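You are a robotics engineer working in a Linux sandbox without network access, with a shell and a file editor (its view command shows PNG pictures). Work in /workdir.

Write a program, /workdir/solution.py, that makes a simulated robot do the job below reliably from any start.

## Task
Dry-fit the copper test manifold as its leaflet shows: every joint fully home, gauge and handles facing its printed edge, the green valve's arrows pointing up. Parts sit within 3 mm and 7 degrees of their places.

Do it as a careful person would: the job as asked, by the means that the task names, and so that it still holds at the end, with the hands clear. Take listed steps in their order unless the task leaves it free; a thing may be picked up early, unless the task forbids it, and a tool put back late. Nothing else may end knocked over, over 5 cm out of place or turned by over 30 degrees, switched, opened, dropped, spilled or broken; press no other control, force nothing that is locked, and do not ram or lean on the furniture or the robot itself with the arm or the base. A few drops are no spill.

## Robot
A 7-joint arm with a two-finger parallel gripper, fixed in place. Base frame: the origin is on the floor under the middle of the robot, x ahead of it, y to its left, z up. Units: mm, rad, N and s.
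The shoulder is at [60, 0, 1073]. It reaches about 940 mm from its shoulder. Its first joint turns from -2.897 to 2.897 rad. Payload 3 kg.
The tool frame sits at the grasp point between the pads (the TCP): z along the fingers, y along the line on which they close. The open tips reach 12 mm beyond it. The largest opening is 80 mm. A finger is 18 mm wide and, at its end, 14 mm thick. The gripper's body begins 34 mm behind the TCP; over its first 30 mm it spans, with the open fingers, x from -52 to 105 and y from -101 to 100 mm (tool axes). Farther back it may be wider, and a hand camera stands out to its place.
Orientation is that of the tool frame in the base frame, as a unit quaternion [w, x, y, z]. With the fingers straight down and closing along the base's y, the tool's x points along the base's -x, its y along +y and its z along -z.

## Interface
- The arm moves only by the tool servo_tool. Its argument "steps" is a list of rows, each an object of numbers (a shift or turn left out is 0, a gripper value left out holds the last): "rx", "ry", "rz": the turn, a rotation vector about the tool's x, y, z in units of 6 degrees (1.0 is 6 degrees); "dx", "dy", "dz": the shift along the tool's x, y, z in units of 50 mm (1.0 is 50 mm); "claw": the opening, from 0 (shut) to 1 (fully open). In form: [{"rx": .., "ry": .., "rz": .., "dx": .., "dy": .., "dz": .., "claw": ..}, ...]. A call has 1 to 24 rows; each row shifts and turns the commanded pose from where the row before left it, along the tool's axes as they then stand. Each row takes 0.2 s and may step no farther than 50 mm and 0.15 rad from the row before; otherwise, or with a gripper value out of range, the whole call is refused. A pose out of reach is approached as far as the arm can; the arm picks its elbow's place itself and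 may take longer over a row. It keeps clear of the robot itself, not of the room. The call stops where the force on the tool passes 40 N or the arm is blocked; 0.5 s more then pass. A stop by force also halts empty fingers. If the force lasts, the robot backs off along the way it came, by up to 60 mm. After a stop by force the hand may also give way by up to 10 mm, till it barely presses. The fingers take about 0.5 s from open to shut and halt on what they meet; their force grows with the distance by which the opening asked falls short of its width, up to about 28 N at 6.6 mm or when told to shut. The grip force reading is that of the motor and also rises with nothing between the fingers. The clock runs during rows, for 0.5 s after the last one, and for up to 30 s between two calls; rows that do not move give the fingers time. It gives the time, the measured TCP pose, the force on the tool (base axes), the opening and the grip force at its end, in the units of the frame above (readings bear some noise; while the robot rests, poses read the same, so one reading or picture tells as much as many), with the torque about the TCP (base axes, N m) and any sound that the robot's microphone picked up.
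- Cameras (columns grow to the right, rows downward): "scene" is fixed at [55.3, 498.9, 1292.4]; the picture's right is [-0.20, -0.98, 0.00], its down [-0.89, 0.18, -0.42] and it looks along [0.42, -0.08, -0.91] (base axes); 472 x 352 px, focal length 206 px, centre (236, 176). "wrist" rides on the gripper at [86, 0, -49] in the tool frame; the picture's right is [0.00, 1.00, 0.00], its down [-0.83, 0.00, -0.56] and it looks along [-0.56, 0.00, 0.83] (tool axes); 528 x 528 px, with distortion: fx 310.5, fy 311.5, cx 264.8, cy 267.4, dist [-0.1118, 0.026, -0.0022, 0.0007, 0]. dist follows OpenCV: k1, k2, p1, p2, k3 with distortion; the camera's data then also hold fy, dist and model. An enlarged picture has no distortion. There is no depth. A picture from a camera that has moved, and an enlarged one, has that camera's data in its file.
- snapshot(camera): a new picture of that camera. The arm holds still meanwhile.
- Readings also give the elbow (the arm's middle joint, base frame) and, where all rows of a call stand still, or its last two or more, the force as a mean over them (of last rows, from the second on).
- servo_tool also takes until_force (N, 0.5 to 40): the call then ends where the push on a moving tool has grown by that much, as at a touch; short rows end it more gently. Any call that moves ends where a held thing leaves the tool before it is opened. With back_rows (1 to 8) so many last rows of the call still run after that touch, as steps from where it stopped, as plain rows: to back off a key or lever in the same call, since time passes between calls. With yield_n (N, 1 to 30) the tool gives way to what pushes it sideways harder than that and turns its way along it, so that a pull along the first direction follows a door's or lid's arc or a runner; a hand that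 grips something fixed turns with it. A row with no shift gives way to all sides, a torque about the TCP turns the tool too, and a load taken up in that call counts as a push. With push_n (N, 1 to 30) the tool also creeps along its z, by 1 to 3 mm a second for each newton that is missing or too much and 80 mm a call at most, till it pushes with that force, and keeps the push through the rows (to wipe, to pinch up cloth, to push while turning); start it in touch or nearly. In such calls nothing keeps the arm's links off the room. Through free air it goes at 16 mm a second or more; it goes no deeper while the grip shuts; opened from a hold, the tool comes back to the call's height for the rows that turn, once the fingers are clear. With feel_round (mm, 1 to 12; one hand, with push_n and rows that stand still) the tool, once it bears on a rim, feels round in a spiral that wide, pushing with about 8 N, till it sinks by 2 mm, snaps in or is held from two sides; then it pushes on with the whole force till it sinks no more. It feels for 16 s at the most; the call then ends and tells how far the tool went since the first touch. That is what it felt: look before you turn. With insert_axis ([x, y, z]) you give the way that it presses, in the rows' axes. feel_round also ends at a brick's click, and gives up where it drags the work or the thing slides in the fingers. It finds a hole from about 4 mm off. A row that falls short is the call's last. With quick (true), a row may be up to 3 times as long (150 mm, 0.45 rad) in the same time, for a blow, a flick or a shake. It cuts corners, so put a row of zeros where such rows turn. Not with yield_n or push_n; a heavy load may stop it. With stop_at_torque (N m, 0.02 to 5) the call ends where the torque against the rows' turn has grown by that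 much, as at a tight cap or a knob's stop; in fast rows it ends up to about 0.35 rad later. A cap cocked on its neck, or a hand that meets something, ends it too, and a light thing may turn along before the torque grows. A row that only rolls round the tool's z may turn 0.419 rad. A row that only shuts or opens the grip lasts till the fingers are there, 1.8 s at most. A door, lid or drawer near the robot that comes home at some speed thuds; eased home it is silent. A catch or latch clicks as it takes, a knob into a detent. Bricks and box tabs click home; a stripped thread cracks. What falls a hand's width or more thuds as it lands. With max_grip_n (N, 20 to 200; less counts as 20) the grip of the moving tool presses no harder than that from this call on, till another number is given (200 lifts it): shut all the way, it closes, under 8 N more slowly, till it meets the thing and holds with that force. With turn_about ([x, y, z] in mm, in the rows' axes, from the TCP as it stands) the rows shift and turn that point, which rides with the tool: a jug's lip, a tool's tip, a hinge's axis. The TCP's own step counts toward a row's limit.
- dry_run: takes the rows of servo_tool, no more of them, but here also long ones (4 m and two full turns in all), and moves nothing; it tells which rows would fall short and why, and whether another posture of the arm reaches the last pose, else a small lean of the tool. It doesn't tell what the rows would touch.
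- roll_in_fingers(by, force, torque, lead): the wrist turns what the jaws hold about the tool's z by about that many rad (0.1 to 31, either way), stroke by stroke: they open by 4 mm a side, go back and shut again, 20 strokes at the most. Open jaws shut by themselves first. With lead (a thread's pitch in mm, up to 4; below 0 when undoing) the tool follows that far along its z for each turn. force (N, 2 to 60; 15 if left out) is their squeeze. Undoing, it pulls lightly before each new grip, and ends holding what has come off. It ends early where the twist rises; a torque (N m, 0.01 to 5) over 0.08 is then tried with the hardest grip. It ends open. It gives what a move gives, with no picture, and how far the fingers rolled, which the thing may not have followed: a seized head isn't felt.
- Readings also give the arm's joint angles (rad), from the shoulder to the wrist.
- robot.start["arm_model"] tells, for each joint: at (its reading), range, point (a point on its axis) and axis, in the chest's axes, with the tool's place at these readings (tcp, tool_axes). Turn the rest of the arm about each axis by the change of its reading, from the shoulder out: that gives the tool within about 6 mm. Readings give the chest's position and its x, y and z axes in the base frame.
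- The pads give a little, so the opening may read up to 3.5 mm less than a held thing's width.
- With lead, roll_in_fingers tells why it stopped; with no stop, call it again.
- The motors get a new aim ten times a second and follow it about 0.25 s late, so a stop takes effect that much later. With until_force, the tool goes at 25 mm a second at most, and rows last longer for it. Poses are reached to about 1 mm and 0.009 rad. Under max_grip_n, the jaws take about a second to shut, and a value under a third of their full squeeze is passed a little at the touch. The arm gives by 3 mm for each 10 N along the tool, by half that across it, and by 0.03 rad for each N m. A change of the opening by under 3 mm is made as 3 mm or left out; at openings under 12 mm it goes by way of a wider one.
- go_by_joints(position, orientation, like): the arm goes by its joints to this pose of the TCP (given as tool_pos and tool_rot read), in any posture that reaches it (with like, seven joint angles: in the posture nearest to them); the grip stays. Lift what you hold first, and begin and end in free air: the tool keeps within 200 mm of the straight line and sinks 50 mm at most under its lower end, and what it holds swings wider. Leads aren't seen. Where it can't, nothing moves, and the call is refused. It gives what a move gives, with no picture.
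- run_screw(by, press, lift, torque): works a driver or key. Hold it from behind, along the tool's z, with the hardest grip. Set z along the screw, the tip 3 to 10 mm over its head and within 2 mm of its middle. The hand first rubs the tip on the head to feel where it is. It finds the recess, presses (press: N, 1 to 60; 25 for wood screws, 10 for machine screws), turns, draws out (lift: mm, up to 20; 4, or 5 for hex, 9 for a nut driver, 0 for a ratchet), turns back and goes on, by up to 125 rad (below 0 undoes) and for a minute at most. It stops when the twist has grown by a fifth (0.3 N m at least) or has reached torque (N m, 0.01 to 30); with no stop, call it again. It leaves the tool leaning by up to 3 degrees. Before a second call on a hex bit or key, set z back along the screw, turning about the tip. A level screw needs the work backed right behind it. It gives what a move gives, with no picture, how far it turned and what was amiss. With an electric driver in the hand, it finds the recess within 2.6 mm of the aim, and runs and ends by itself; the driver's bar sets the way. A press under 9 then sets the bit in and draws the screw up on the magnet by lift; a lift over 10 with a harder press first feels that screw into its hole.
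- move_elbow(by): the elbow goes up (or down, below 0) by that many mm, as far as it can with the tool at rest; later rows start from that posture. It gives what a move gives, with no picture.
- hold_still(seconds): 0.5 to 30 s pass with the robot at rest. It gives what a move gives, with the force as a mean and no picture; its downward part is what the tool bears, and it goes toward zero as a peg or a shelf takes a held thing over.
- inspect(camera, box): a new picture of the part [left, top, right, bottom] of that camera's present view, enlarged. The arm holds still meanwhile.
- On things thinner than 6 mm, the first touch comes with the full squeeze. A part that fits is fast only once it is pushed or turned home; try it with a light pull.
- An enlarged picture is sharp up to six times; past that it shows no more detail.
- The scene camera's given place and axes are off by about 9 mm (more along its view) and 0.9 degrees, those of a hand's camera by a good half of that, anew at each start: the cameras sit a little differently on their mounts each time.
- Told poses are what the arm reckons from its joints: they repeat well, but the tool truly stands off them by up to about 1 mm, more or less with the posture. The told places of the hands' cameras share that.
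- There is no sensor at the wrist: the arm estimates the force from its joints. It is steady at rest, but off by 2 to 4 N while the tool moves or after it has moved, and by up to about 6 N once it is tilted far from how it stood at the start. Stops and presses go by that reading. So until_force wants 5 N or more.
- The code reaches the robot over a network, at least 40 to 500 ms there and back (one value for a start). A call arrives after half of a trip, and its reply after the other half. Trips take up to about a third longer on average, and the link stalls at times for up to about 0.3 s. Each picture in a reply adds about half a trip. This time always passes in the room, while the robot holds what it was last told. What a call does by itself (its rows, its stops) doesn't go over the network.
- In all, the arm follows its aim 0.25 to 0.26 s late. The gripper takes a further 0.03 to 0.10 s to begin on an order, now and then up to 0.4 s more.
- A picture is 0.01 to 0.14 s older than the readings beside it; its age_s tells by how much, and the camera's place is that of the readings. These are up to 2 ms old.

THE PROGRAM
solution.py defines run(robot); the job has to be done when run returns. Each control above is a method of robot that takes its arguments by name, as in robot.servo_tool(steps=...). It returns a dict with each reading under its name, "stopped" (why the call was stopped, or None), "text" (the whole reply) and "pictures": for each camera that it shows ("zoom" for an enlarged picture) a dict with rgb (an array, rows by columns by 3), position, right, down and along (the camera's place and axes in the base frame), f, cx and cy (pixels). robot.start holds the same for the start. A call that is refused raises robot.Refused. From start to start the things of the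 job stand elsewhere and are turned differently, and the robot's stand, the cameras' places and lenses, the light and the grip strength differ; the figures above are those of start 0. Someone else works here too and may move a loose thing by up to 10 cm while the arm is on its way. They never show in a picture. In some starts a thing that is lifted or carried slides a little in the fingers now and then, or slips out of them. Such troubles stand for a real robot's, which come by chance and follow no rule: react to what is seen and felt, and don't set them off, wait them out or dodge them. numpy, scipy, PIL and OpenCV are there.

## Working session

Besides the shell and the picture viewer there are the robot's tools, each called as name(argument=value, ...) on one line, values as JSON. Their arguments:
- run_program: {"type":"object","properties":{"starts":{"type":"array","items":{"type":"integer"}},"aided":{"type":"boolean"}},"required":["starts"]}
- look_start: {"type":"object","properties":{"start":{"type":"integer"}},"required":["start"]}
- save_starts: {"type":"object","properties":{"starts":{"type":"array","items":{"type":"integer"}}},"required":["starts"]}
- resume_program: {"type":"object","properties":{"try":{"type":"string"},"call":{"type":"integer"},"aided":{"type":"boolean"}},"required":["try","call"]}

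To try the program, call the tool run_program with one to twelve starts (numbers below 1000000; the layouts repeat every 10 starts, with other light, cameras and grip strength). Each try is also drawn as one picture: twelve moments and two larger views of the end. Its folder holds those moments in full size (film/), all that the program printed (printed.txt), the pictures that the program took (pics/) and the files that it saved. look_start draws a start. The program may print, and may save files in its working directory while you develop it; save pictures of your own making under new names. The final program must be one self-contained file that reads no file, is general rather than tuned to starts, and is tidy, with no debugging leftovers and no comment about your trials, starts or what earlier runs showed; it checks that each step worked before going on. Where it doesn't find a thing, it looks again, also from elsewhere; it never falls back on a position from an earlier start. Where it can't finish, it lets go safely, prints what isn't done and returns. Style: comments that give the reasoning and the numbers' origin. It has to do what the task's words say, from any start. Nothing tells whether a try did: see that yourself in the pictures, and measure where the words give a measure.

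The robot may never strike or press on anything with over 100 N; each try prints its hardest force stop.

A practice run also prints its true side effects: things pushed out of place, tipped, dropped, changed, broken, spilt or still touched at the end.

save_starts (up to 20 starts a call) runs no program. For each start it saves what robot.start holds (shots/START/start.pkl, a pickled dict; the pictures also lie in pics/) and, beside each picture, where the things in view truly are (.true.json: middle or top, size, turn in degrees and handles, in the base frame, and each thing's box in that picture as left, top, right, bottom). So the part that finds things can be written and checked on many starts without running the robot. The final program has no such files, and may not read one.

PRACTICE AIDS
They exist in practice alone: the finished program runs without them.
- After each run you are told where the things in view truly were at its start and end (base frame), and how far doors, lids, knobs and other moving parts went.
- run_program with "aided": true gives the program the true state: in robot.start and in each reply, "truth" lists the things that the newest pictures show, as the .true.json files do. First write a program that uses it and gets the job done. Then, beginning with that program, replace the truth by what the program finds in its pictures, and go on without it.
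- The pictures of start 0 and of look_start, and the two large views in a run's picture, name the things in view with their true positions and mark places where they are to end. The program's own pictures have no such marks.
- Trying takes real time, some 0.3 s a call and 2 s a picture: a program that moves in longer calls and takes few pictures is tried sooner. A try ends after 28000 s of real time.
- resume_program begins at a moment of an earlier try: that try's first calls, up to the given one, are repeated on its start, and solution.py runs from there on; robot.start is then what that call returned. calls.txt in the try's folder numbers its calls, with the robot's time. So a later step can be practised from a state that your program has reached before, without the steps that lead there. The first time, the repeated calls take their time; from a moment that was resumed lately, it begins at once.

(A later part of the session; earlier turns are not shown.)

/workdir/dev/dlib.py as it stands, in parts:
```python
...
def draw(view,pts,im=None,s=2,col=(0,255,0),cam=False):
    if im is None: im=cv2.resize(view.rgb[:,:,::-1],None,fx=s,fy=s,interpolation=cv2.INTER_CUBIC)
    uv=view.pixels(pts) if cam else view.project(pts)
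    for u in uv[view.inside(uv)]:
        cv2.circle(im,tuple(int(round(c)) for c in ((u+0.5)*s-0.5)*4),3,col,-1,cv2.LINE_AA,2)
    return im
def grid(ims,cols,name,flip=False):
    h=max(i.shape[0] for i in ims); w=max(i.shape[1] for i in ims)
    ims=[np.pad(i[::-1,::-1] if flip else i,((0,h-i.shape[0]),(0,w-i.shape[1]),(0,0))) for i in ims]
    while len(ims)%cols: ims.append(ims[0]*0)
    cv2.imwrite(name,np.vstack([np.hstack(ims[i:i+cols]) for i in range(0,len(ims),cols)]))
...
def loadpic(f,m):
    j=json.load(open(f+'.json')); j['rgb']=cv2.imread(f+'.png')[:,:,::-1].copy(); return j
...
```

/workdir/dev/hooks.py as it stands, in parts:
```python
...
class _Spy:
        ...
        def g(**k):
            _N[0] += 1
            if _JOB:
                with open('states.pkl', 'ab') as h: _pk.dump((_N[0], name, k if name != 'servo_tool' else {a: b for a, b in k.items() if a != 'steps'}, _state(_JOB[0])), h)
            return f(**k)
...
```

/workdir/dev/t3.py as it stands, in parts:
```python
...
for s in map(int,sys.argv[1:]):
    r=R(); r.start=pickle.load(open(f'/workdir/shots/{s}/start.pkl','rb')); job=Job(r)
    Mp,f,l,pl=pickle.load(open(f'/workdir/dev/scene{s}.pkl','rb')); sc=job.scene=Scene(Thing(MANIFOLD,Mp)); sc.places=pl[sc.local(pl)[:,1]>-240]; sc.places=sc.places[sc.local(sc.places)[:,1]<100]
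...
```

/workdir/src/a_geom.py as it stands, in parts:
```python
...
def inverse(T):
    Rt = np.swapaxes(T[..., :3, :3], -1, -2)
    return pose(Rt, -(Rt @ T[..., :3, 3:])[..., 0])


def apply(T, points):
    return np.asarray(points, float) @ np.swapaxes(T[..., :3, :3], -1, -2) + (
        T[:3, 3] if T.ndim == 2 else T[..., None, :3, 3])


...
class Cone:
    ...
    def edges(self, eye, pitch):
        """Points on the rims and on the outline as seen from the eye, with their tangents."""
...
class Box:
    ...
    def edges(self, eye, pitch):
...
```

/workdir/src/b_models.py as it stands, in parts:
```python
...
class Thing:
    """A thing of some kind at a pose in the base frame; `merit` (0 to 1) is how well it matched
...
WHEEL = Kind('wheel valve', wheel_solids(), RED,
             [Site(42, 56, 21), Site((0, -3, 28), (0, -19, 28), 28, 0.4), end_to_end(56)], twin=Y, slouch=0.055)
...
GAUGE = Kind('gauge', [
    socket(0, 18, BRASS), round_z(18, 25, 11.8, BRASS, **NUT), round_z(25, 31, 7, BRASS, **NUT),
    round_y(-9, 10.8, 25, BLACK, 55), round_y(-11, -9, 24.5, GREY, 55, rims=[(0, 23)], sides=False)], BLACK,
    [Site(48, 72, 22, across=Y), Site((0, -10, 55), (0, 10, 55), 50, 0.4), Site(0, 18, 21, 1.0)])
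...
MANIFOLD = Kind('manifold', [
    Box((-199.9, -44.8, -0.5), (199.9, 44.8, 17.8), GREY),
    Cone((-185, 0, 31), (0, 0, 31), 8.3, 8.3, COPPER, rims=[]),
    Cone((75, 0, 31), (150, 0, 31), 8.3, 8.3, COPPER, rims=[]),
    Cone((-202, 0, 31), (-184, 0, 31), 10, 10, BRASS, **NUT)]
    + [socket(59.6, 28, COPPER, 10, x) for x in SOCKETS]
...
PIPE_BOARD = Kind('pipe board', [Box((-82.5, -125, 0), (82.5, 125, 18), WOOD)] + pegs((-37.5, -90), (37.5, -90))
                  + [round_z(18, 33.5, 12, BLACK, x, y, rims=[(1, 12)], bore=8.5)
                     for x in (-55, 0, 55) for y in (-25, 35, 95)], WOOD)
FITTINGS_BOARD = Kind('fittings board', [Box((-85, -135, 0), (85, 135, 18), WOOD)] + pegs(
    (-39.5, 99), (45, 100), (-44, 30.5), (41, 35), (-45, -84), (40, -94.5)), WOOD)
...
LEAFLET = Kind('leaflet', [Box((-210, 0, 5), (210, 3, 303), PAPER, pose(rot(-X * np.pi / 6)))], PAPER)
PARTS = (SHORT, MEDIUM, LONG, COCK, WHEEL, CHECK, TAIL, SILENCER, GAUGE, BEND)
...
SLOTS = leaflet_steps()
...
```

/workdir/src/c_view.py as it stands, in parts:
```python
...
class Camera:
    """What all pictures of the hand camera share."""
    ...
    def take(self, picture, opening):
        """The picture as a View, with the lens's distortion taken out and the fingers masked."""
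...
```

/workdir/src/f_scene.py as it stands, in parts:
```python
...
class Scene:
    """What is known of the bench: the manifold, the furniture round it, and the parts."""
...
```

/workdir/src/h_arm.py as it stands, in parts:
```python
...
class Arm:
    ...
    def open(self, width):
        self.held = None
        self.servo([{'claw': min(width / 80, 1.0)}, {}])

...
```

```bash
cd /workdir; cut -c1-220 runs/010_start14/log.txt | sed -n '1,400p'
```

```text
[11 7s] manifold [386.82 481.02 724.4 ] -45.86 1.55 1.43
[44 33s] calibrate [ 0.8  -0.21 -3.51] [ 0.11  6.07 -6.51] [381.86 480.63 729.94] -44.93 0.80
[44 34s] calibrate [ 0.91 -0.54 -3.22] [-0.21  6.06 -6.05] [381.78 480.59 729.62] -44.97 0.82
[44 35s] calibrate [ 1.65 -0.76 -2.84] [-0.44  4.46 -6.12] [381.78 480.6  729.38] -44.98 0.83
[44 35s] pads 0.98
[44 68s] furniture ((pipe board [-307.  -31.] 0.71) (fittings board [315. -51.] 0.71) (leaflet [-146.  137.] 0.78)) lacking () 3139
[44 68s]    ball cock [ 444. -194.   30.] 1 0.61
[44 68s]    ball cock [ 212. -200.   30.] 1 0.59
[44 68s]    wheel valve [442. -35.  19.] 89 0.66
[44 68s]    check valve [  73. -133.   29.] 0 0.73
[44 68s]    gauge [ 360. -179.   58.] 1 0.72
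[44 68s]    return bend [-142. -124.   32.] 1 0.92
[44 68s]    medium riser [-265.   71.   56.] 0 0.78
[44 68s]    long riser [-374.   56.   91.] 180 0.89
[44 68s]    short riser [-441.  -97.   25.] 0 0.86
[44 68s]    medium riser [-320.   63.   55.] 0 0.84
[44 68s]    short riser [-53. -60.  25.] 180 0.86
[44 68s]    short riser [-302. -249.   25.] 0 0.78
[44 68s]    short riser [-375. -214.   25.] 0 0.80
[44 68s]    short riser [-112.  -20.   44.] 0 0.86
[44 68s]    hose tail [-226.   81.   25.] 0 0.72
[44 68s]    silencer [160. 125.  26.] 0 0.80
[44 68s] ===== the short riser over socket 1 84.00
[48 81s] examine short riser [-112.48  -19.84   44.13] ((short riser [-112.8  -19.9   44.2] 0.78 (((short 324 0.78)) 2.00 0.90)))
[48 81s] move True 0.18 16.00 [-0.   -0.   43.89] lean (0 0)
[50 83s] pick [-0.12 -0.03 -0.11] [ 0.01 -0.01 -2.54] 0.81 0.86 1.00 0.86
[54 84s] grip 15.50 16.00 [-0.04 -0.15  0.36]
[59 88s] load [-0.43 -0.05 -0.04] [ 0.05 -0.39 -0.  ] 0.98 0.98
[61 89s] load [-0.09  0.01  0.16] [-0.05  0.11 -0.  ] 0.98 0.98
[64 92s] touch 0.26 (0.70 0.60 0.40)
[65 93s] push 0.16 (-0.80 -1.60 13.30) [0.12 0.57]
[72 97s] verify the short riser over socket 1 [-0.36 -0.43  0.12] [-0.14  0.4 ] 0.00 0.82 0.92
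[72 97s] ===== the short riser over socket 5 159.90
[76 101s] examine short riser [-53.22 -59.9   25.01] ((short riser [-52.7 -60.4  25.1] 0.80 (((short 566 0.80)) 2.00 0.87)))
[76 101s] move True 0.18 16.00 [-0.   -0.   43.89] lean (0 0)
[79 104s] pick [-0.17  0.33  0.01] [-0.   -0.16 -1.06] 0.80 0.87 1.00 0.90
[83 106s] grip 15.40 16.00 [ 0.07 -0.1  -0.5 ]
[87 110s] load [-0.22  0.22 -0.16] [-0.6 -0.6 -0. ] 0.91 0.91
[89 111s] load [ 0.05  0.16 -0.07] [-0.15 -0.   -0.01] 0.92 0.92
[92 113s] touch 0.45 (-0.50 0.70 1.40)
[93 115s] push 0.35 (-1.00 -0.40 2.60) [-0.26  0.12]
[100 119s] verify the short riser over socket 5 [-0.42 -1.07 -0.04] [-0.22  0.94] 0.00 0.85 0.96
[100 119s] ===== the medium riser over socket 2 209.10
[107 127s] examine medium riser [-264.98   70.62   55.65] ((medium riser [-265.    70.2   55.7] 0.77 (((short 436 0.63) (mediu 619 0.77)) 1.80 0.86)))
[107 127s] move True 0.13 16.00 [-0.  -0.  69.5] lean (0 0)
[110 129s] pick [-0.07 -0.23 -0.02] [ 0.09 -0.14 -1.46] 0.84 0.95 0.89 0.85
[114 131s] grip 15.40 16.00 [0.12 0.89 0.38]
[119 136s] load [-0.6  -0.15  0.31] [ 0.82 -0.62 -0.  ] 0.93 0.93
[121 138s] load [-0.23  0.34  0.29] [-0.25  0.22 -0.04] 0.95 0.95
[124 141s] touch -0.31 (-0.30 1.10 0.30)
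[125 142s] push -0.41 (-0.40 -1.60 13.30) [0.71 0.72]
[132 146s] verify the medium riser over socket 2 [-0.86 -0.17  0.03] [0.01 0.12] 0.00 0.85 0.98
[132 146s] ===== the medium riser over socket 3 271.70
[136 151s] examine medium riser [-319.51   63.27   55.31] ((medium riser [-319.8   63.2   55.5] 0.84 (((mediu 796 0.84)) 1.70 0.88)))
[136 152s] move True 0.72 16.00 [24.97 -0.   60.28] lean (22 23)
[140 155s] pick [-0.02 -0.03 -0.  ] [ 0.05 -0.08 -5.25] 0.88 0.92 0.85 0.86
[144 157s] grip 15.50 16.00 [ 0.84  0.49 -0.92]
[149 163s] load [-0.37 -0.01  0.25] [ 0.21 -0.43 -0.15] 0.96 0.96
[151 165s] load [-0.52 -0.01  0.17] [ 0.09 -0.48 -0.07] 0.97 0.97
[154 167s] touch 17.87 (-0.60 0.90 0.90)
[155 173s] round 4.98 (-0.60 1.10 -0.60) 0, -0.2, 1073.0]
chest axes: [[1.0, 0.0, 0.0], [0.0, 1.0, 0.0001], [0.0, -0.0001, 1.0]]
stopped in row 2: it sank and bears again, or is held from two sides; the commanded pose is now the measured one
[156 175s] push 2.28 (-1.50 0.10 -0.80) [0.34 2.39]
[163 179s] verify the medium riser over socket 3 [-0.51 -0.18  0.13] [0.03 0.13] 0.00 0.82 0.93
[163 179s] ===== the long riser over socket 4 332.00
[169 186s] examine long riser [-374.01   56.33   91.49] ((long riser [-374.3   56.1   91.7] 0.89 (((long  1374 0.89)) 1.90 0.80)))
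[169 186s] move True 0.00 16.00 [ -0.    -0.   128.75] lean (0 0)
[171 188s] pick [-0.15  0.06  0.06] [-0.08 -0.04 -8.  ] 0.88 0.89 0.93 0.90
[175 190s] grip 15.50 16.00 [ 0.03  0.43 -0.95]
[180 196s] load [-0.94 -0.13  0.68] [0.24 0.16 0.01] 0.98 0.98
[182 197s] load [-0.51  0.17  0.51] [-0.13  0.17 -0.02] 0.96 0.96
[185 199s] touch -0.87 (0.30 -1.90 2.20)
[186 200s] push -1.16 (0.20 -1.70 13.60) [-0.06  2.44]
[193 205s] verify the long riser over socket 4 [-0.47 -0.42 -0.11] [-0.06  0.07] 0.00 0.86 0.94
[193 205s] ===== the ball cock over socket 1 385.00
[199 212s] examine ball cock [ 444.08 -194.31   29.54] ((ball cock [ 444.1 -195.    29.4] 0.54 (((ball  540 0.54)) 2.00 0.91)))
[199 212s] move True 0.66 21.00 [11.51 -0.   57.87] lean (12 11)
[201 214s] pick [-0.06  0.08 -0.18] [ 0.04 -0.04 -0.58] 0.58 0.63 1.00 0.90
[206 217s] MISHAP the fingers met something on the way to the ball cock
[211 221s] examine ball cock [ 212.12 -199.64   29.84] ((ball cock [ 212.5 -199.8   29.3] 0.50 (((ball  495 0.50)) 2.00 0.83)))
[211 221s] move True 0.29 28.00 [-7.11 -0.   35.73] lean (12 11)
[213 223s] pick [ 0.14 -0.01 -0.17] [-0.1   0.23 -0.63] 0.54 0.52 1.00 0.82
[217 226s] grip 27.80 28.00 [ 0.18 -0.72 -0.57]
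[223 234s] load [-1.46  0.35 -0.99] [-0.22  0.64 -0.48] 0.43 0.63
[223 234s] joint [ 0.41 -0.64  0.  ] 0.86
[225 235s] load [-0.1   0.1  -0.36] [ 0.05  0.28 -0.01] 0.72 0.72
[225 235s] joint [ 0.64 -0.38 -0.  ] 0.86
[228 238s] touch -0.05 (-1.60 -1.20 0.40)
[229 239s] push -0.56 (-2.60 -3.50 11.60) [0.07 0.4 ]
[236 244s] verify the ball cock over socket 1 [-0.56 -0.29 -0.33] [-0.21 -1.48] 1.00 0.60 0.88
[236 244s] ===== the ball cock over socket 5 464.80
[242 250s] examine ball cock [ 444.1  -195.01   29.4 ] ((ball cock [ 443.8 -194.3   29.3] 0.53 (((ball  619 0.53)) 2.00 0.87)))
[242 250s] move True 0.75 21.00 [-11.51  -0.    57.87] lean (11 11)
[244 252s] pick [ 0.04  0.07 -0.05] [-0.02 -0.15  0.03] 0.54 0.59 1.00 0.84
[248 255s] grip 21.00 21.00 [-0.62  0.37 -1.08]
[251 259s] load [-0.44 -0.02  0.74] [ 0.45 -0.58 -0.33] 0.56 0.56
[251 260s] joint [ 0.53  0.44 -0.  ] 0.90
[253 261s] load [-0.46 -0.26  0.03] [ 0.18  0.04 -0.22] 0.57 0.57
[253 261s] joint [ 0.47  0.35 -0.  ] 0.90
[256 264s] touch -1.56 (-0.80 -1.70 0.60)
[257 266s] push -3.96 (-1.10 -1.80 9.80) [1.09 0.21]
[266 272s] verify the ball cock over socket 5 [-0.74  0.04 -0.65] [-0.38 -1.03] -1.53 0.55 0.86
[266 272s] ===== the wheel valve over socket 2 519.30
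[270 277s] examine wheel valve [442.12 -35.23  19.15] ((wheel valve [441.7 -34.6  17.7] 0.50 (((wheel 949 0.53)) 2.00 0.67)))
[270 278s] move False 4.22 21.00 [-52.34  -0.    18.77] lean (16 79)
[272 280s] pick [ 0.05 -0.13 -0.1 ] [-0.11  0.27 -0.14] 0.49 0.48 1.00 0.59
[276 282s] grip 21.00 21.00 [ 0.37 -0.28  0.14]
[282 290s] load [-3.02  0.37  0.06] [-0.84  2.98  3.03] 0.41 0.68
[284 292s] put True [-0.24 -0.62 -0.65]
[291 298s] examine wheel valve [ -12.59 -237.72   26.69] ((wheel valve [  -1.9 -232.7   28.2] 0.45 (((wheel 1148 0.50)) 2.00 0.63)))
[291 299s] move True 0.24 21.00 [-9.95 -0.   50.02] lean (11 11)
[293 300s] pick [-0.2  -0.07  0.22] [-0.02  0.4  -0.17] 0.55 0.62 1.00 0.71
[297 302s] grip 25.80 21.00 [0.4  0.52 0.32]
[300 304s] MISHAP the fingers did not close on the wheel valve as planned
[304 309s] examine wheel valve [  -1.93 -232.73   28.2 ] ((wheel valve [  -2.  -232.9   28.3] 0.43 (((wheel 1133 0.47)) 2.00 0.64)))
[304 309s] move True 0.23 21.00 [-9.95 -0.   50.02] lean (11 11)
[306 311s] pick [-0.51  0.17  0.14] [0.21 1.13 0.19] 0.51 0.60 1.00 0.68
[310 313s] grip 21.00 21.00 [-0.29 -0.41 -1.09]
[313 316s] load [ 0.7  -0.02 -0.83] [ 0.05 -0.79 -0.31] 0.69 0.69
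[313 316s] joint [0. 0. 0.] 0.00
[315 317s] load [ 2.77  0.01 -1.11] [ 0.    3.59 -0.01] 0.68 0.75
[315 317s] joint [0. 0. 0.] 0.00
[318 319s] touch 21.64 (-0.40 -0.30 -4.00)
[319 326s] round 2.12 (-0.90 2.80 -1.80) on: [0.0, -0.1, 1073.0]
chest axes: [[1.0, 0.0, 0.0], [0.0, 1.0, 0.0], [0.0, 0.0, 1.0]]
stopped in row 2: it sank and bears again, or is held from two sides; the commanded pose is now the measured one
[320 328s] push 2.22 (-1.10 2.20 -0.40) [-0.21 -1.17]
[327 333s] verify the wheel valve over socket 2 [ 0.92 -2.16 -0.74] [-1.18  1.62] -2.55 0.46 0.55
[327 333s] ===== the check valve over socket 3 640.80
[331 336s] examine check valve [  73.06 -133.02   29.05] ((check valve [  72.5 -133.1   28.5] 0.73 (((check 960 0.73)) 2.00 0.78)))
[331 336s] arrows [ 8 12 13 13 13 13 13 13 13 13 13 13 13 13 15 33 42 39 35 32 29 25 22 19 17 14 12 10  7  5  3  1  0] 188.58
[331 336s] move True 0.38 26.00 [-6.57 -0.   33.02] lean (11 11)
[334 338s] pick [0.08 0.04 0.24] [ 0.15  0.09 -0.04] 0.76 0.92 1.00 0.74
[338 340s] grip 25.60 26.00 [ 0.15  0.25 -0.06]
[343 345s] load [ 1.74  0.6  -0.72] [-0.62 -3.07  0.53] 0.58 0.67
[343 345s] joint [ 0.23 -0.49  0.  ] 0.94
[345 346s] load [0.04 0.08 0.23] [ 0.32 -0.24  0.16] 0.72 0.72
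[345 346s] joint [ 0.3  -0.56 -0.  ] 0.92
[348 348s] touch 11.17 (-1.30 0.30 0.00)
[349 351s] push 0.27 (-2.40 -0.70 10.60) [0.66 0.77]
[356 355s] verify the check valve over socket 3 [-0.67 -0.13  0.04] [-0.31  0.  ] 0.00 0.69 0.79
[356 355s] ===== the short riser over socket 1 694.10
[360 361s] examine short riser [-440.97  -97.16   25.44] ((short riser [-441.5  -97.3   25.3] 0.85 (((short 537 0.85)) 2.00 0.82)))
[360 361s] move True 0.03 16.00 [-0.   -0.   43.89] lean (0 0)
[362 362s] pick [0.09 0.07 0.  ] [-0.01  0.05 -7.48] 0.86 0.91 1.00 0.70
[366 364s] grip 15.40 16.00 [ 0.2  -0.25 -0.3 ]
[369 367s] load [-0.66 -0.36 -0.25] [ 0.54 -0.71  0.01] 0.92 0.92
[369 367s] joint [ 0.26  0.26 -0.  ] 0.66
[371 368s] load [0.25 0.19 0.51] [-0.6   0.45 -0.02] 0.95 0.95
[371 368s] joint [ 0.3   0.25 -0.  ] 0.67
[374 371s] touch 0.16 (1.70 -0.10 0.50)
[375 372s] push -0.34 (1.70 -0.60 11.90) [0.84 1.24]
[382 376s] verify the short riser over socket 1 [-1.23 -1.58 -0.05] [-0.44 -0.75] 0.00 0.83 0.87
[382 376s] ===== the short riser over socket 5 740.50
[386 380s] examine short riser [-301.87 -249.23   25.31] ((short riser [-301.8 -249.3   25.2] 0.82 (((short 514 0.82)) 2.00 0.78)))
[386 380s] move True 0.09 16.00 [-0.   -0.   43.89] lean (0 0)
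[388 382s] pick [-0.05  0.07  0.18] [ 0.08 -0.02 -5.78] 0.88 0.93 1.00 0.83
[392 384s] grip 15.50 16.00 [-0.02 -0.1   0.77]
[397 389s] load [-0.22 -0.07  0.2 ] [ 0.06 -0.31 -0.  ] 0.93 0.93
[397 389s] joint [ 0.03 -0.13 -0.  ] 0.63
[399 390s] load [-0.24  0.07  0.06] [-0.21 -0.21 -0.  ] 0.94 0.94
[399 390s] joint [ 0.08  0.07 -0.  ] 0.59
[402 393s] touch 0.03 (-0.40 1.40 2.90)
[403 394s] push -0.67 (-1.50 0.50 15.90) [1.44 1.34]
[410 399s] verify the short riser over socket 5 [-0.51 -1.03 -0.07] [-1.07 -0.48] 0.00 0.81 0.81
[410 399s] ===== the hose tail over socket 2 793.20
[415 404s] examine hose tail [-226.04   80.63   25.38] ((hose tail [-226.3   80.6   25.1] 0.88 (((hose  401 0.88) (silen 312 0.39) (hose  199 0.34) (silen 139 0.24)) 1.90 0.88)))
[415 405s] move True 1.35 11.00 [-0. -0. 53.] lean (0 0)
[419 408s] pick [0.01 0.01 0.03] [-0.04 -0.04 -0.  ] 0.88 0.86 1.00 0.83
[423 410s] grip 10.10 11.00 [ 0.03 -0.42  0.16]
[427 413s] load [-0.34  0.26  0.02] [-0.84 -0.34  0.  ] 0.95 0.95
[427 413s] joint [-0.61 -1.31 -0.  ] 0.71
[429 414s] load [-0.1  -0.01  0.05] [-0.04  0.22 -0.  ] 0.95 0.95
[429 414s] joint [-0.98 -1.1  -0.  ] 0.74
[432 416s] touch -0.19 (-0.50 -0.10 5.20)
[433 417s] push -2.49 (-0.40 1.00 13.70) [1.31 1.68]
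[440 422s] verify the hose tail over socket 2 [-0.51 -3.9   0.02] [-0.44 -0.02] 0.00 0.66 0.84
[440 422s] ===== the short riser over socket 3 844.70
[445 426s] examine short riser [-374.91 -214.24   24.88] ((short riser [-374.4 -214.3   25.1] 0.84 (((short 645 0.84)) 2.00 0.90)))
[445 426s] move True 0.03 16.00 [-0.   -0.   43.89] lean (0 0)
[448 429s] pick [-0.13  0.11  0.06] [ 0.03  0.17 -0.82] 0.68 0.73 1.00 0.75
[452 431s] grip 15.50 16.00 [-0.34  0.04  0.15]
[457 436s] load [0.23 0.35 0.9 ] [-0.76 -0.4   0.02] 0.89 0.89
[457 436s] joint [ 0.47 -0.06 -0.  ] 0.81
[459 438s] load [-0.65  0.13 -0.54] [ 0.43 -0.28  0.02] 0.97 0.97
[459 438s] joint [ 0.44 -0.28  0.  ] 0.81
[462 440s] touch -0.40 (-2.00 -0.20 1.80)
[463 441s] push -1.00 (-0.70 -1.00 15.80) [0.95 2.17]
[470 447s] verify the short riser over socket 3 [-0.21 -0.33  0.02] [-0.37  0.2 ] 0.00 0.81 0.75
[470 447s] ===== the silencer over socket 5 902.60
[476 451s] examine silencer [159.99 125.06  26.18] ((silencer [160.  124.7  26.2] 0.58 (((silen 529 0.58) (silen -84 0.22)) 2.00 0.86)))
[476 452s] move True 1.11 24.00 [-9.06 -0.   21.87] lean (24 22)
[479 454s] pick [ 0.07  0.11 -0.04] [ 0.14 -0.03  0.02] 0.60 0.63 1.00 0.70
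[483 455s] grip 23.70 24.00 [-0.1   0.19  0.24]
[488 459s] load [-0.14  0.01 -0.14] [-0.18 -0.65 -1.22] 0.77 0.84
[488 459s] joint [0.34 0.58 0.  ] 0.92
[490 460s] load [ 0.49 -0.02  0.66] [0.05 0.29 0.03] 0.79 0.79
[490 460s] joint [ 0.02  0.38 -0.  ] 0.91
[493 462s] touch -0.04 (0.60 3.20 4.20)
[494 463s] push -2.44 (-0.20 2.90 13.90) [1.88 0.37]
[503 468s] verify the silencer over socket 5 [-1.58 -1.28  0.59] [ 0.09 -1.14] 0.00 0.66 0.93
[503 468s] ===== the gauge over socket 1 956.70
[509 475s] examine gauge [ 360.41 -179.02   58.08] ((gauge [ 360.3 -179.1   57.4] 0.65 (((gauge 1020 0.65) (gauge 514 0.59)) 2.00 0.85)))
[509 476s] move True 0.10 22.00 [-12.96  -0.    65.15] lean (11 11)
[512 479s] pick [ 0.02 -0.11  0.18] [0.23 0.29 0.46] 0.67 0.64 1.00 0.80
[516 481s] grip 21.80 22.00 [-0.08  0.45 -0.5 ]
[519 483s] MISHAP the robot refused a move (row 1 steps farther than a row can; nothing moved)
```

```bash
cd /workdir; ls runs/010_start13/ runs/010_start13/pics | head -30; ls runs/010_start13/pics | wc -l; sed -n '120,132p' runs/010_start13/calls.txt | cut -c1-250; cat runs/010_start13/pics/$(ls runs/010_start13/pics | grep json | tail -1); head -c 1500 shots/3/pics/000_scene.true.json; du -sh runs; df -h /workdir | tail -1
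```

```text
runs/010_start13/:
calls.txt
film
film.png
log.txt
pics
places.npy
printed.txt
solution.py
start.pkl
states.pkl

runs/010_start13/pics:
000_scene.json
000_scene.png
000_wrist.json
000_wrist.png
003_zoom.json
003_zoom.png
005_zoom.json
005_zoom.png
008_wrist.json
008_wrist.png
010_wrist.json
010_wrist.png
013_wrist.json
013_wrist.png
015_wrist.json
015_wrist.png
018_wrist.json
158
120 249.3 s servo_tool
121 251.3 s servo_tool
122 254.3 s servo_tool
123 255.7 s servo_tool
124 255.9 s inspect
125 257.0 s servo_tool
126 257.1 s inspect
127 258.1 s servo_tool
128 259.0 s servo_tool
129 260.3 s servo_tool
130 262.7 s servo_tool
131 267.4 s servo_tool
132 268.4 s servo_tool
{"position": [528.8, 293.5, 914.4], "right": [-0.3039, 0.9527, 0.0036], "down": [0.7874, 0.249, 0.5641], "along": [0.5364, 0.1742, -0.8258], "f": 719.2, "cx": 251.3, "cy": 90.6, "age_s": 0.037}{"time_s": 0.0, "things": [{"name": "short copper riser", "centre": [667.0, 527.0, 755.0], "size": [16.0, 16.0, 50.0], "yaw": 35.0, "tilt": 0, "foot_top_z": [730.0, 780.0]}, {"name": "blue ball cock", "centre": [464.0, 105.0, 760.0], "size": [28.0, 46.0, 60.0], "yaw": 128.0, "tilt": 0, "foot_top_z": [730.0, 790.0], "box": [180, 167, 187, 181]}, {"name": "manifold gauge", "centre": [677.0, -32.0, 770.0], "size": [50.0, 22.0, 80.0], "yaw": 105.0, "tilt": 0, "foot_top_z": [730.0, 810.0], "box": [229, 152, 240, 168]}, {"name": "medium copper riser", "centre": [646.0, 422.0, 785.0], "size": [16.0, 16.0, 75.0], "yaw": -79.0, "tilt": 0, "foot_top_z": [748.0, 823.0], "box": [166, 129, 171, 140]}, {"name": "wheel valve", "centre": [637.0, -114.0, 765.0], "size": [51.0, 73.0, 56.0], "yaw": -62.0, "tilt": 20, "foot_top_z": [724.0, 807.0], "box": [237, 162, 249, 179]}, {"name": "medium copper riser", "centre": [636.0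, 476.0, 785.0], "size": [16.0, 16.0, 75.0], "yaw": -79.0, "tilt": 0, "foot_top_z": [748.0, 823.0]}, {"name": "check valve", "centre": [608.0, -256.0, 759.0], "size": [26.0, 26.0, 58.0], "yaw": -3.0, "tilt": 0, "foot_top_z": [730.0, 788.0], "box": [265, 180, 271, 193]}, {"name": "short copper riser", "centre": [381.0, 298.0, 755.0], "size": [16.0, 16.0, 50.0], "yaw": 74.0, "tilt": 0, "foot_top_z": [730.0, 780.0], "box": [140, 164, 147, 174]}, {"name": "return bend", "centre": [559.0, 139.0, 774.0], "size": [95.0, 20.0, 66.0], "yaw": 70.0, "tilt": 15, "foot_top_z": [730.0, 818565M	runs
/dev/vda        252G  2.0G   80G   3% /
```

```bash
cd /workdir; cat >> dev/dlib.py <<'EOF'
KINDS={k.name:k for k in PARTS+(MANIFOLD,PIPE_BOARD,FITTINGS_BOARD,LEAFLET)}
class Run:
    def __init__(s,name):
        s.dir=glob.glob(f'/workdir/runs/{name}*')[0]; s.states={}; s.calls={}
        with open(s.dir+'/states.pkl','rb') as h:
            while True:
                try: n,m,a,st=pickle.load(h)
                except EOFError: break
                s.states[n]=st; s.calls[n]=(m,a)
        s.start=pickle.load(open(s.dir+'/start.pkl','rb'))
    def camera(s,n):
        st=s.states[n]; c=Camera(st['in_tool']); c.error=st['error']; c.cast=st['cast']; return c
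    def view(s,n,cal=None):
        f=[g for g in glob.glob(f'{s.dir}/pics/{n:03d}_*.png') if 'scene' not in g][0][:-4]
        return s.camera(cal or n).take(loadpic(f,None),s.states[n]['opening'])
    def load(s,n):
        st=s.states[n]; return Thing(KINDS[st['held'][0]],st['tool']@st['held'][1])
    def scene(s,n):
        st=s.states[n]; sc=Scene(Thing(MANIFOLD,st['manifold']))
        sc.furniture=[Thing(KINDS[k],T) for k,T in st['furniture']]; sc.loose=[Thing(KINDS[k],T,m) for k,T,m in st['loose']]
        sc.fitted={SLOTS[i]:Thing(SLOTS[i].kind,T) for i,T in st['fitted']}
        try: sc.places=np.load(s.dir+'/places.npy')
        except Exception: pass
        return sc
def over(view,thing,im=None,s=1,col=(0,255,0),pitch=1.0):
    P,_=thing.kind.shape.edges(apply(inverse(thing.pose),view.eye),pitch)
    return draw(view,apply(thing.pose,P),im,s,col)
EOF
cat > dev/v.py <<'EOF'
from dlib import *
r=Run('010_start13'); ims=[]
for n in (124,289):
    v=r.view(n); print(v.size)
    ims.append(cv2.resize(v.rgb[:,:,::-1],None,fx=1,fy=1))
    ims.append(over(v,r.load(n))); ims.append(over(v,r.load(n+1),col=(255,0,255)))
grid(ims,3,'/workdir/view/a.png',flip=True)
EOF
cd dev; export OMP_NUM_THREADS=1 OPENBLAS_NUM_THREADS=1; python v.py
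```

```text
Traceback (most recent call last):
  File "/workdir/dev/v.py", line 4, in <module>
    v=r.view(n); print(v.size)
  File "/workdir/dev/dlib.py", line 86, in view
    f=[g for g in glob.glob(f'{s.dir}/pics/{n:03d}_*.png') if 'scene' not in g][0][:-4]
      ~~~~~~~~~~~~~~~~~~~~~~~~~~~~~~~~~~~~~~~~~~~~~~~~~~~~~~~~~~~~~~~~~~~~~~~~~^^^
IndexError: list index out of range
```

View /workdir/view/a.png

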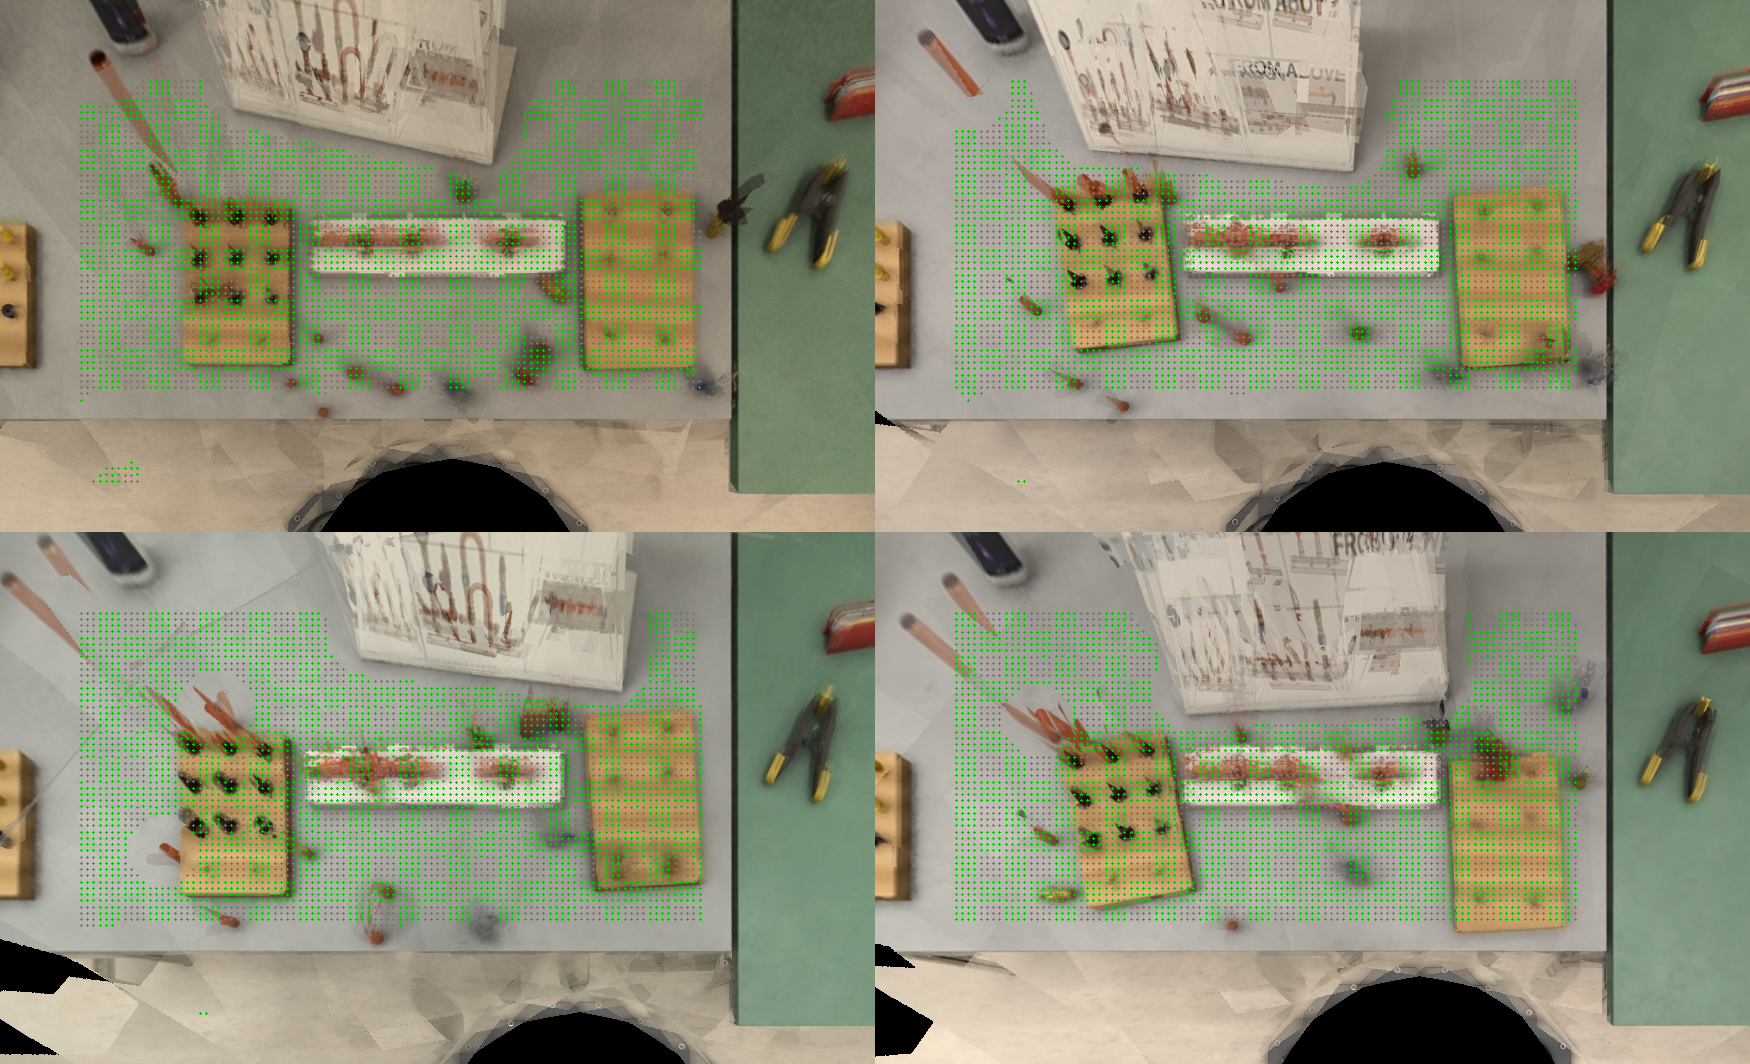

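```bash
cd /workdir; ls runs/010_start13/pics | grep png | tr '\n' ' '; echo; grep -nE 'inspect|snapshot' runs/010_start13/calls.txt | awk '{print $1}' | cut -d: -f2 | tr '\n' ' '; head -5 runs/010_start13/calls.txt
```

```text
000_scene.png 000_wrist.png 003_zoom.png 005_zoom.png 008_wrist.png 010_wrist.png 013_wrist.png 015_wrist.png 018_wrist.png 023_wrist.png 025_wrist.png 029_wrist.png 031_wrist.png 034_wrist.png 036_wrist.png 039_wrist.png 041_wrist.png 045_wrist.png 048_wrist.png 051_wrist.png 054_wrist.png 056_wrist.png 059_zoom.png 061_zoom.png 066_zoom.png 077_zoom.png 079_zoom.png 092_zoom.png 095_zoom.png 098_zoom.png 100_zoom.png 102_zoom.png 114_zoom.png 116_zoom.png 126_zoom.png 128_zoom.png 131_zoom.png 133_zoom.png 138_zoom.png 148_zoom.png 150_zoom.png 157_zoom.png 160_zoom.png 168_zoom.png 170_zoom.png 178_zoom.png 180_zoom.png 193_zoom.png 195_zoom.png 197_zoom.png 199_zoom.png 204_zoom.png 214_zoom.png 221_zoom.png 225_zoom.png 230_zoom.png 239_zoom.png 242_zoom.png 253_zoom.png 256_zoom.png 258_zoom.png 260_zoom.png 262_zoom.png 272_zoom.png 279_zoom.png 281_zoom.png 284_zoom.png 293_zoom.png 295_zoom.png 305_zoom.png 307_zoom.png 311_zoom.png 313_zoom.png 315_zoom.png 326_zoom.png 328_zoom.png 336_zoom.png 343_zoom.png 350_zoom.png 
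3 5 7 9 11 13 15 19 21 24 26 28 30 32 34 37 40 42 44 46 48 50 54 63 65 76 78 80 82 84 94 96 105 107 109 111 115 124 126 133 135 142 144 151 153 165 167 169 171 175 184 191 195 199 208 210 221 223 225 227 229 238 245 247 249 258 260 269 271 275 277 279 289 291 298 305 312 1 0.8 s servo_tool
2 2.2 s servo_tool
3 2.4 s inspect
4 3.9 s servo_tool
5 4.0 s inspect
```

```bash
cd /workdir; python - <<'EOF'
s=open('dev/dlib.py').read()
s=s.replace("""        f=[g for g in glob.glob(f'{s.dir}/pics/{n:03d}_*.png') if 'scene' not in g][0][:-4]
""","""        files=sorted((g for g in glob.glob(f'{s.dir}/pics/*.png') if '/000_' not in g),key=lambda g:int(g.split('/')[-1].split('_')[0]))
        f=files[[k for k in sorted(s.calls) if s.calls[k][0] in ('inspect','snapshot')].index(n)][:-4]
""")
open('dev/dlib.py','w').write(s)
EOF
cd dev; export OMP_NUM_THREADS=1 OPENBLAS_NUM_THREADS=1; python v.py
```

```text
[528 528]
[528 528]
```

View /workdir/view/a.png

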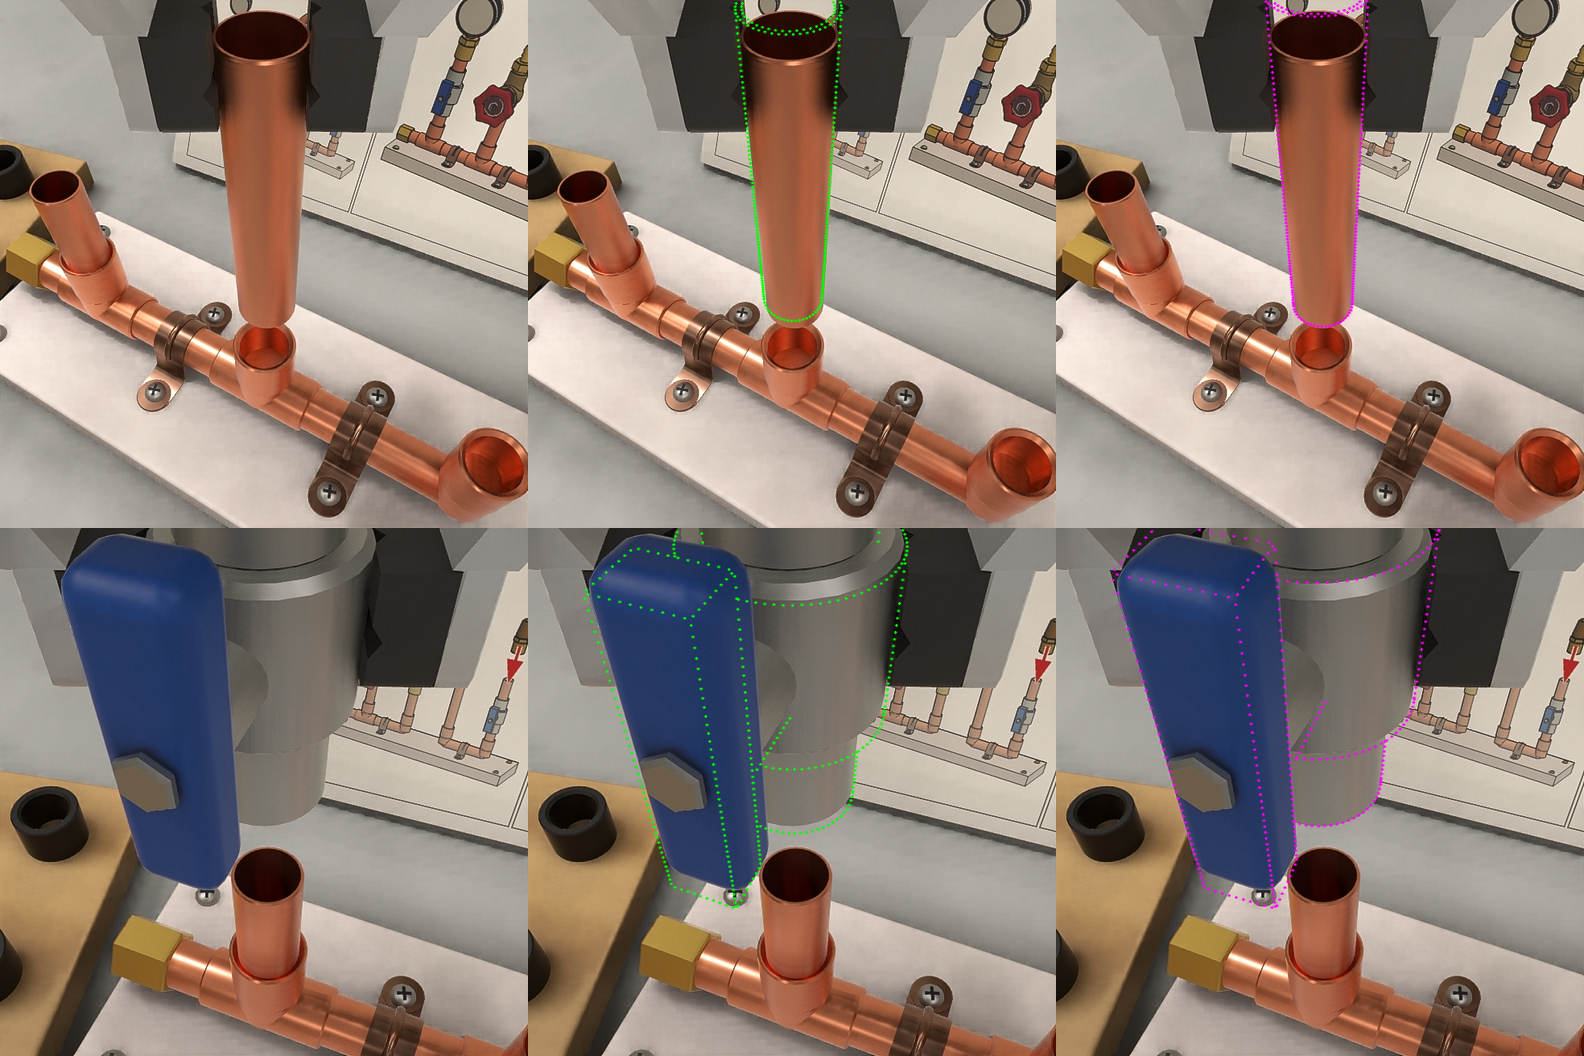

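```bash
cd /workdir; cat runs/010_start14/printed.txt | head -50; ls runs/010_start14/film; ls start0 start0/pics; cat dev/ls_truth.py
```

```text
206 MISHAP the fingers met something on the way to the ball cock
300 MISHAP the fingers did not close on the wheel valve as planned
519 MISHAP the robot refused a move (row 1 steps farther than a row can; nothing moved)
Not finished: the robot refused a move (row 1 steps farther than a row can; nothing moved)
fitted 14 calls 519 real 483 cpu 94
00_0s.png
01_26s.png
02_63s.png
03_118s.png
04_174s.png
05_225s.png
06_320s.png
07_401s.png
08_553s.png
09_701s.png
10_915s.png
11_991s.png
start0:
pics

start0/pics:
000_scene.json
000_scene.png
000_wrist.json
000_wrist.png
import json,pickle,sys,numpy as np
for s in map(int,sys.argv[1:]):
    d=pickle.load(open(f'shots/{s}/start.pkl','rb'))
    sc=d['pictures']['scene']
    print('START',s,d['tool_pos'],d['tool_rot'],'scene',sc['position'],sc['along'],sc['f'],sc['rgb'].shape, sc.get('dist'))
    th={}
    for c in ('scene','wrist'):
        for t in json.load(open(f'shots/{s}/pics/000_{c}.true.json'))['things']:
            th[(t['name'],tuple(t['centre']))]=t
    for k in sorted(th):
        t=th[k]; print('   ',t['name'].ljust(22),t['centre'],t['size'],t['yaw'],t['tilt'],t['foot_top_z'],{a:b for a,b in t.items() if a not in('name','centre','size','yaw','tilt','foot_top_z','box')})
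```

```bash
cd /workdir; cat > dev/v.py <<'EOF'
from dlib import *
r=Run('010_start14'); ims=[]
for n in (225,253,282,315,345,429,490):
    v=r.view(n)
    ims.append(over(v,r.load(n+1),pitch=1.5))
v=r.view(512); sc=r.scene(513); ims.append(over(v,[t for t in sc.loose if t.kind is GAUGE][0],pitch=1.5))
v=r.view(306); sc=r.scene(307); ims.append(over(v,[t for t in sc.loose if t.kind is WHEEL][0],pitch=1.5))
grid(ims,3,'/workdir/view/a.png',flip=True)
EOF
cd dev; export OMP_NUM_THREADS=1 OPENBLAS_NUM_THREADS=1; python v.py
```

```text
(no output)
```

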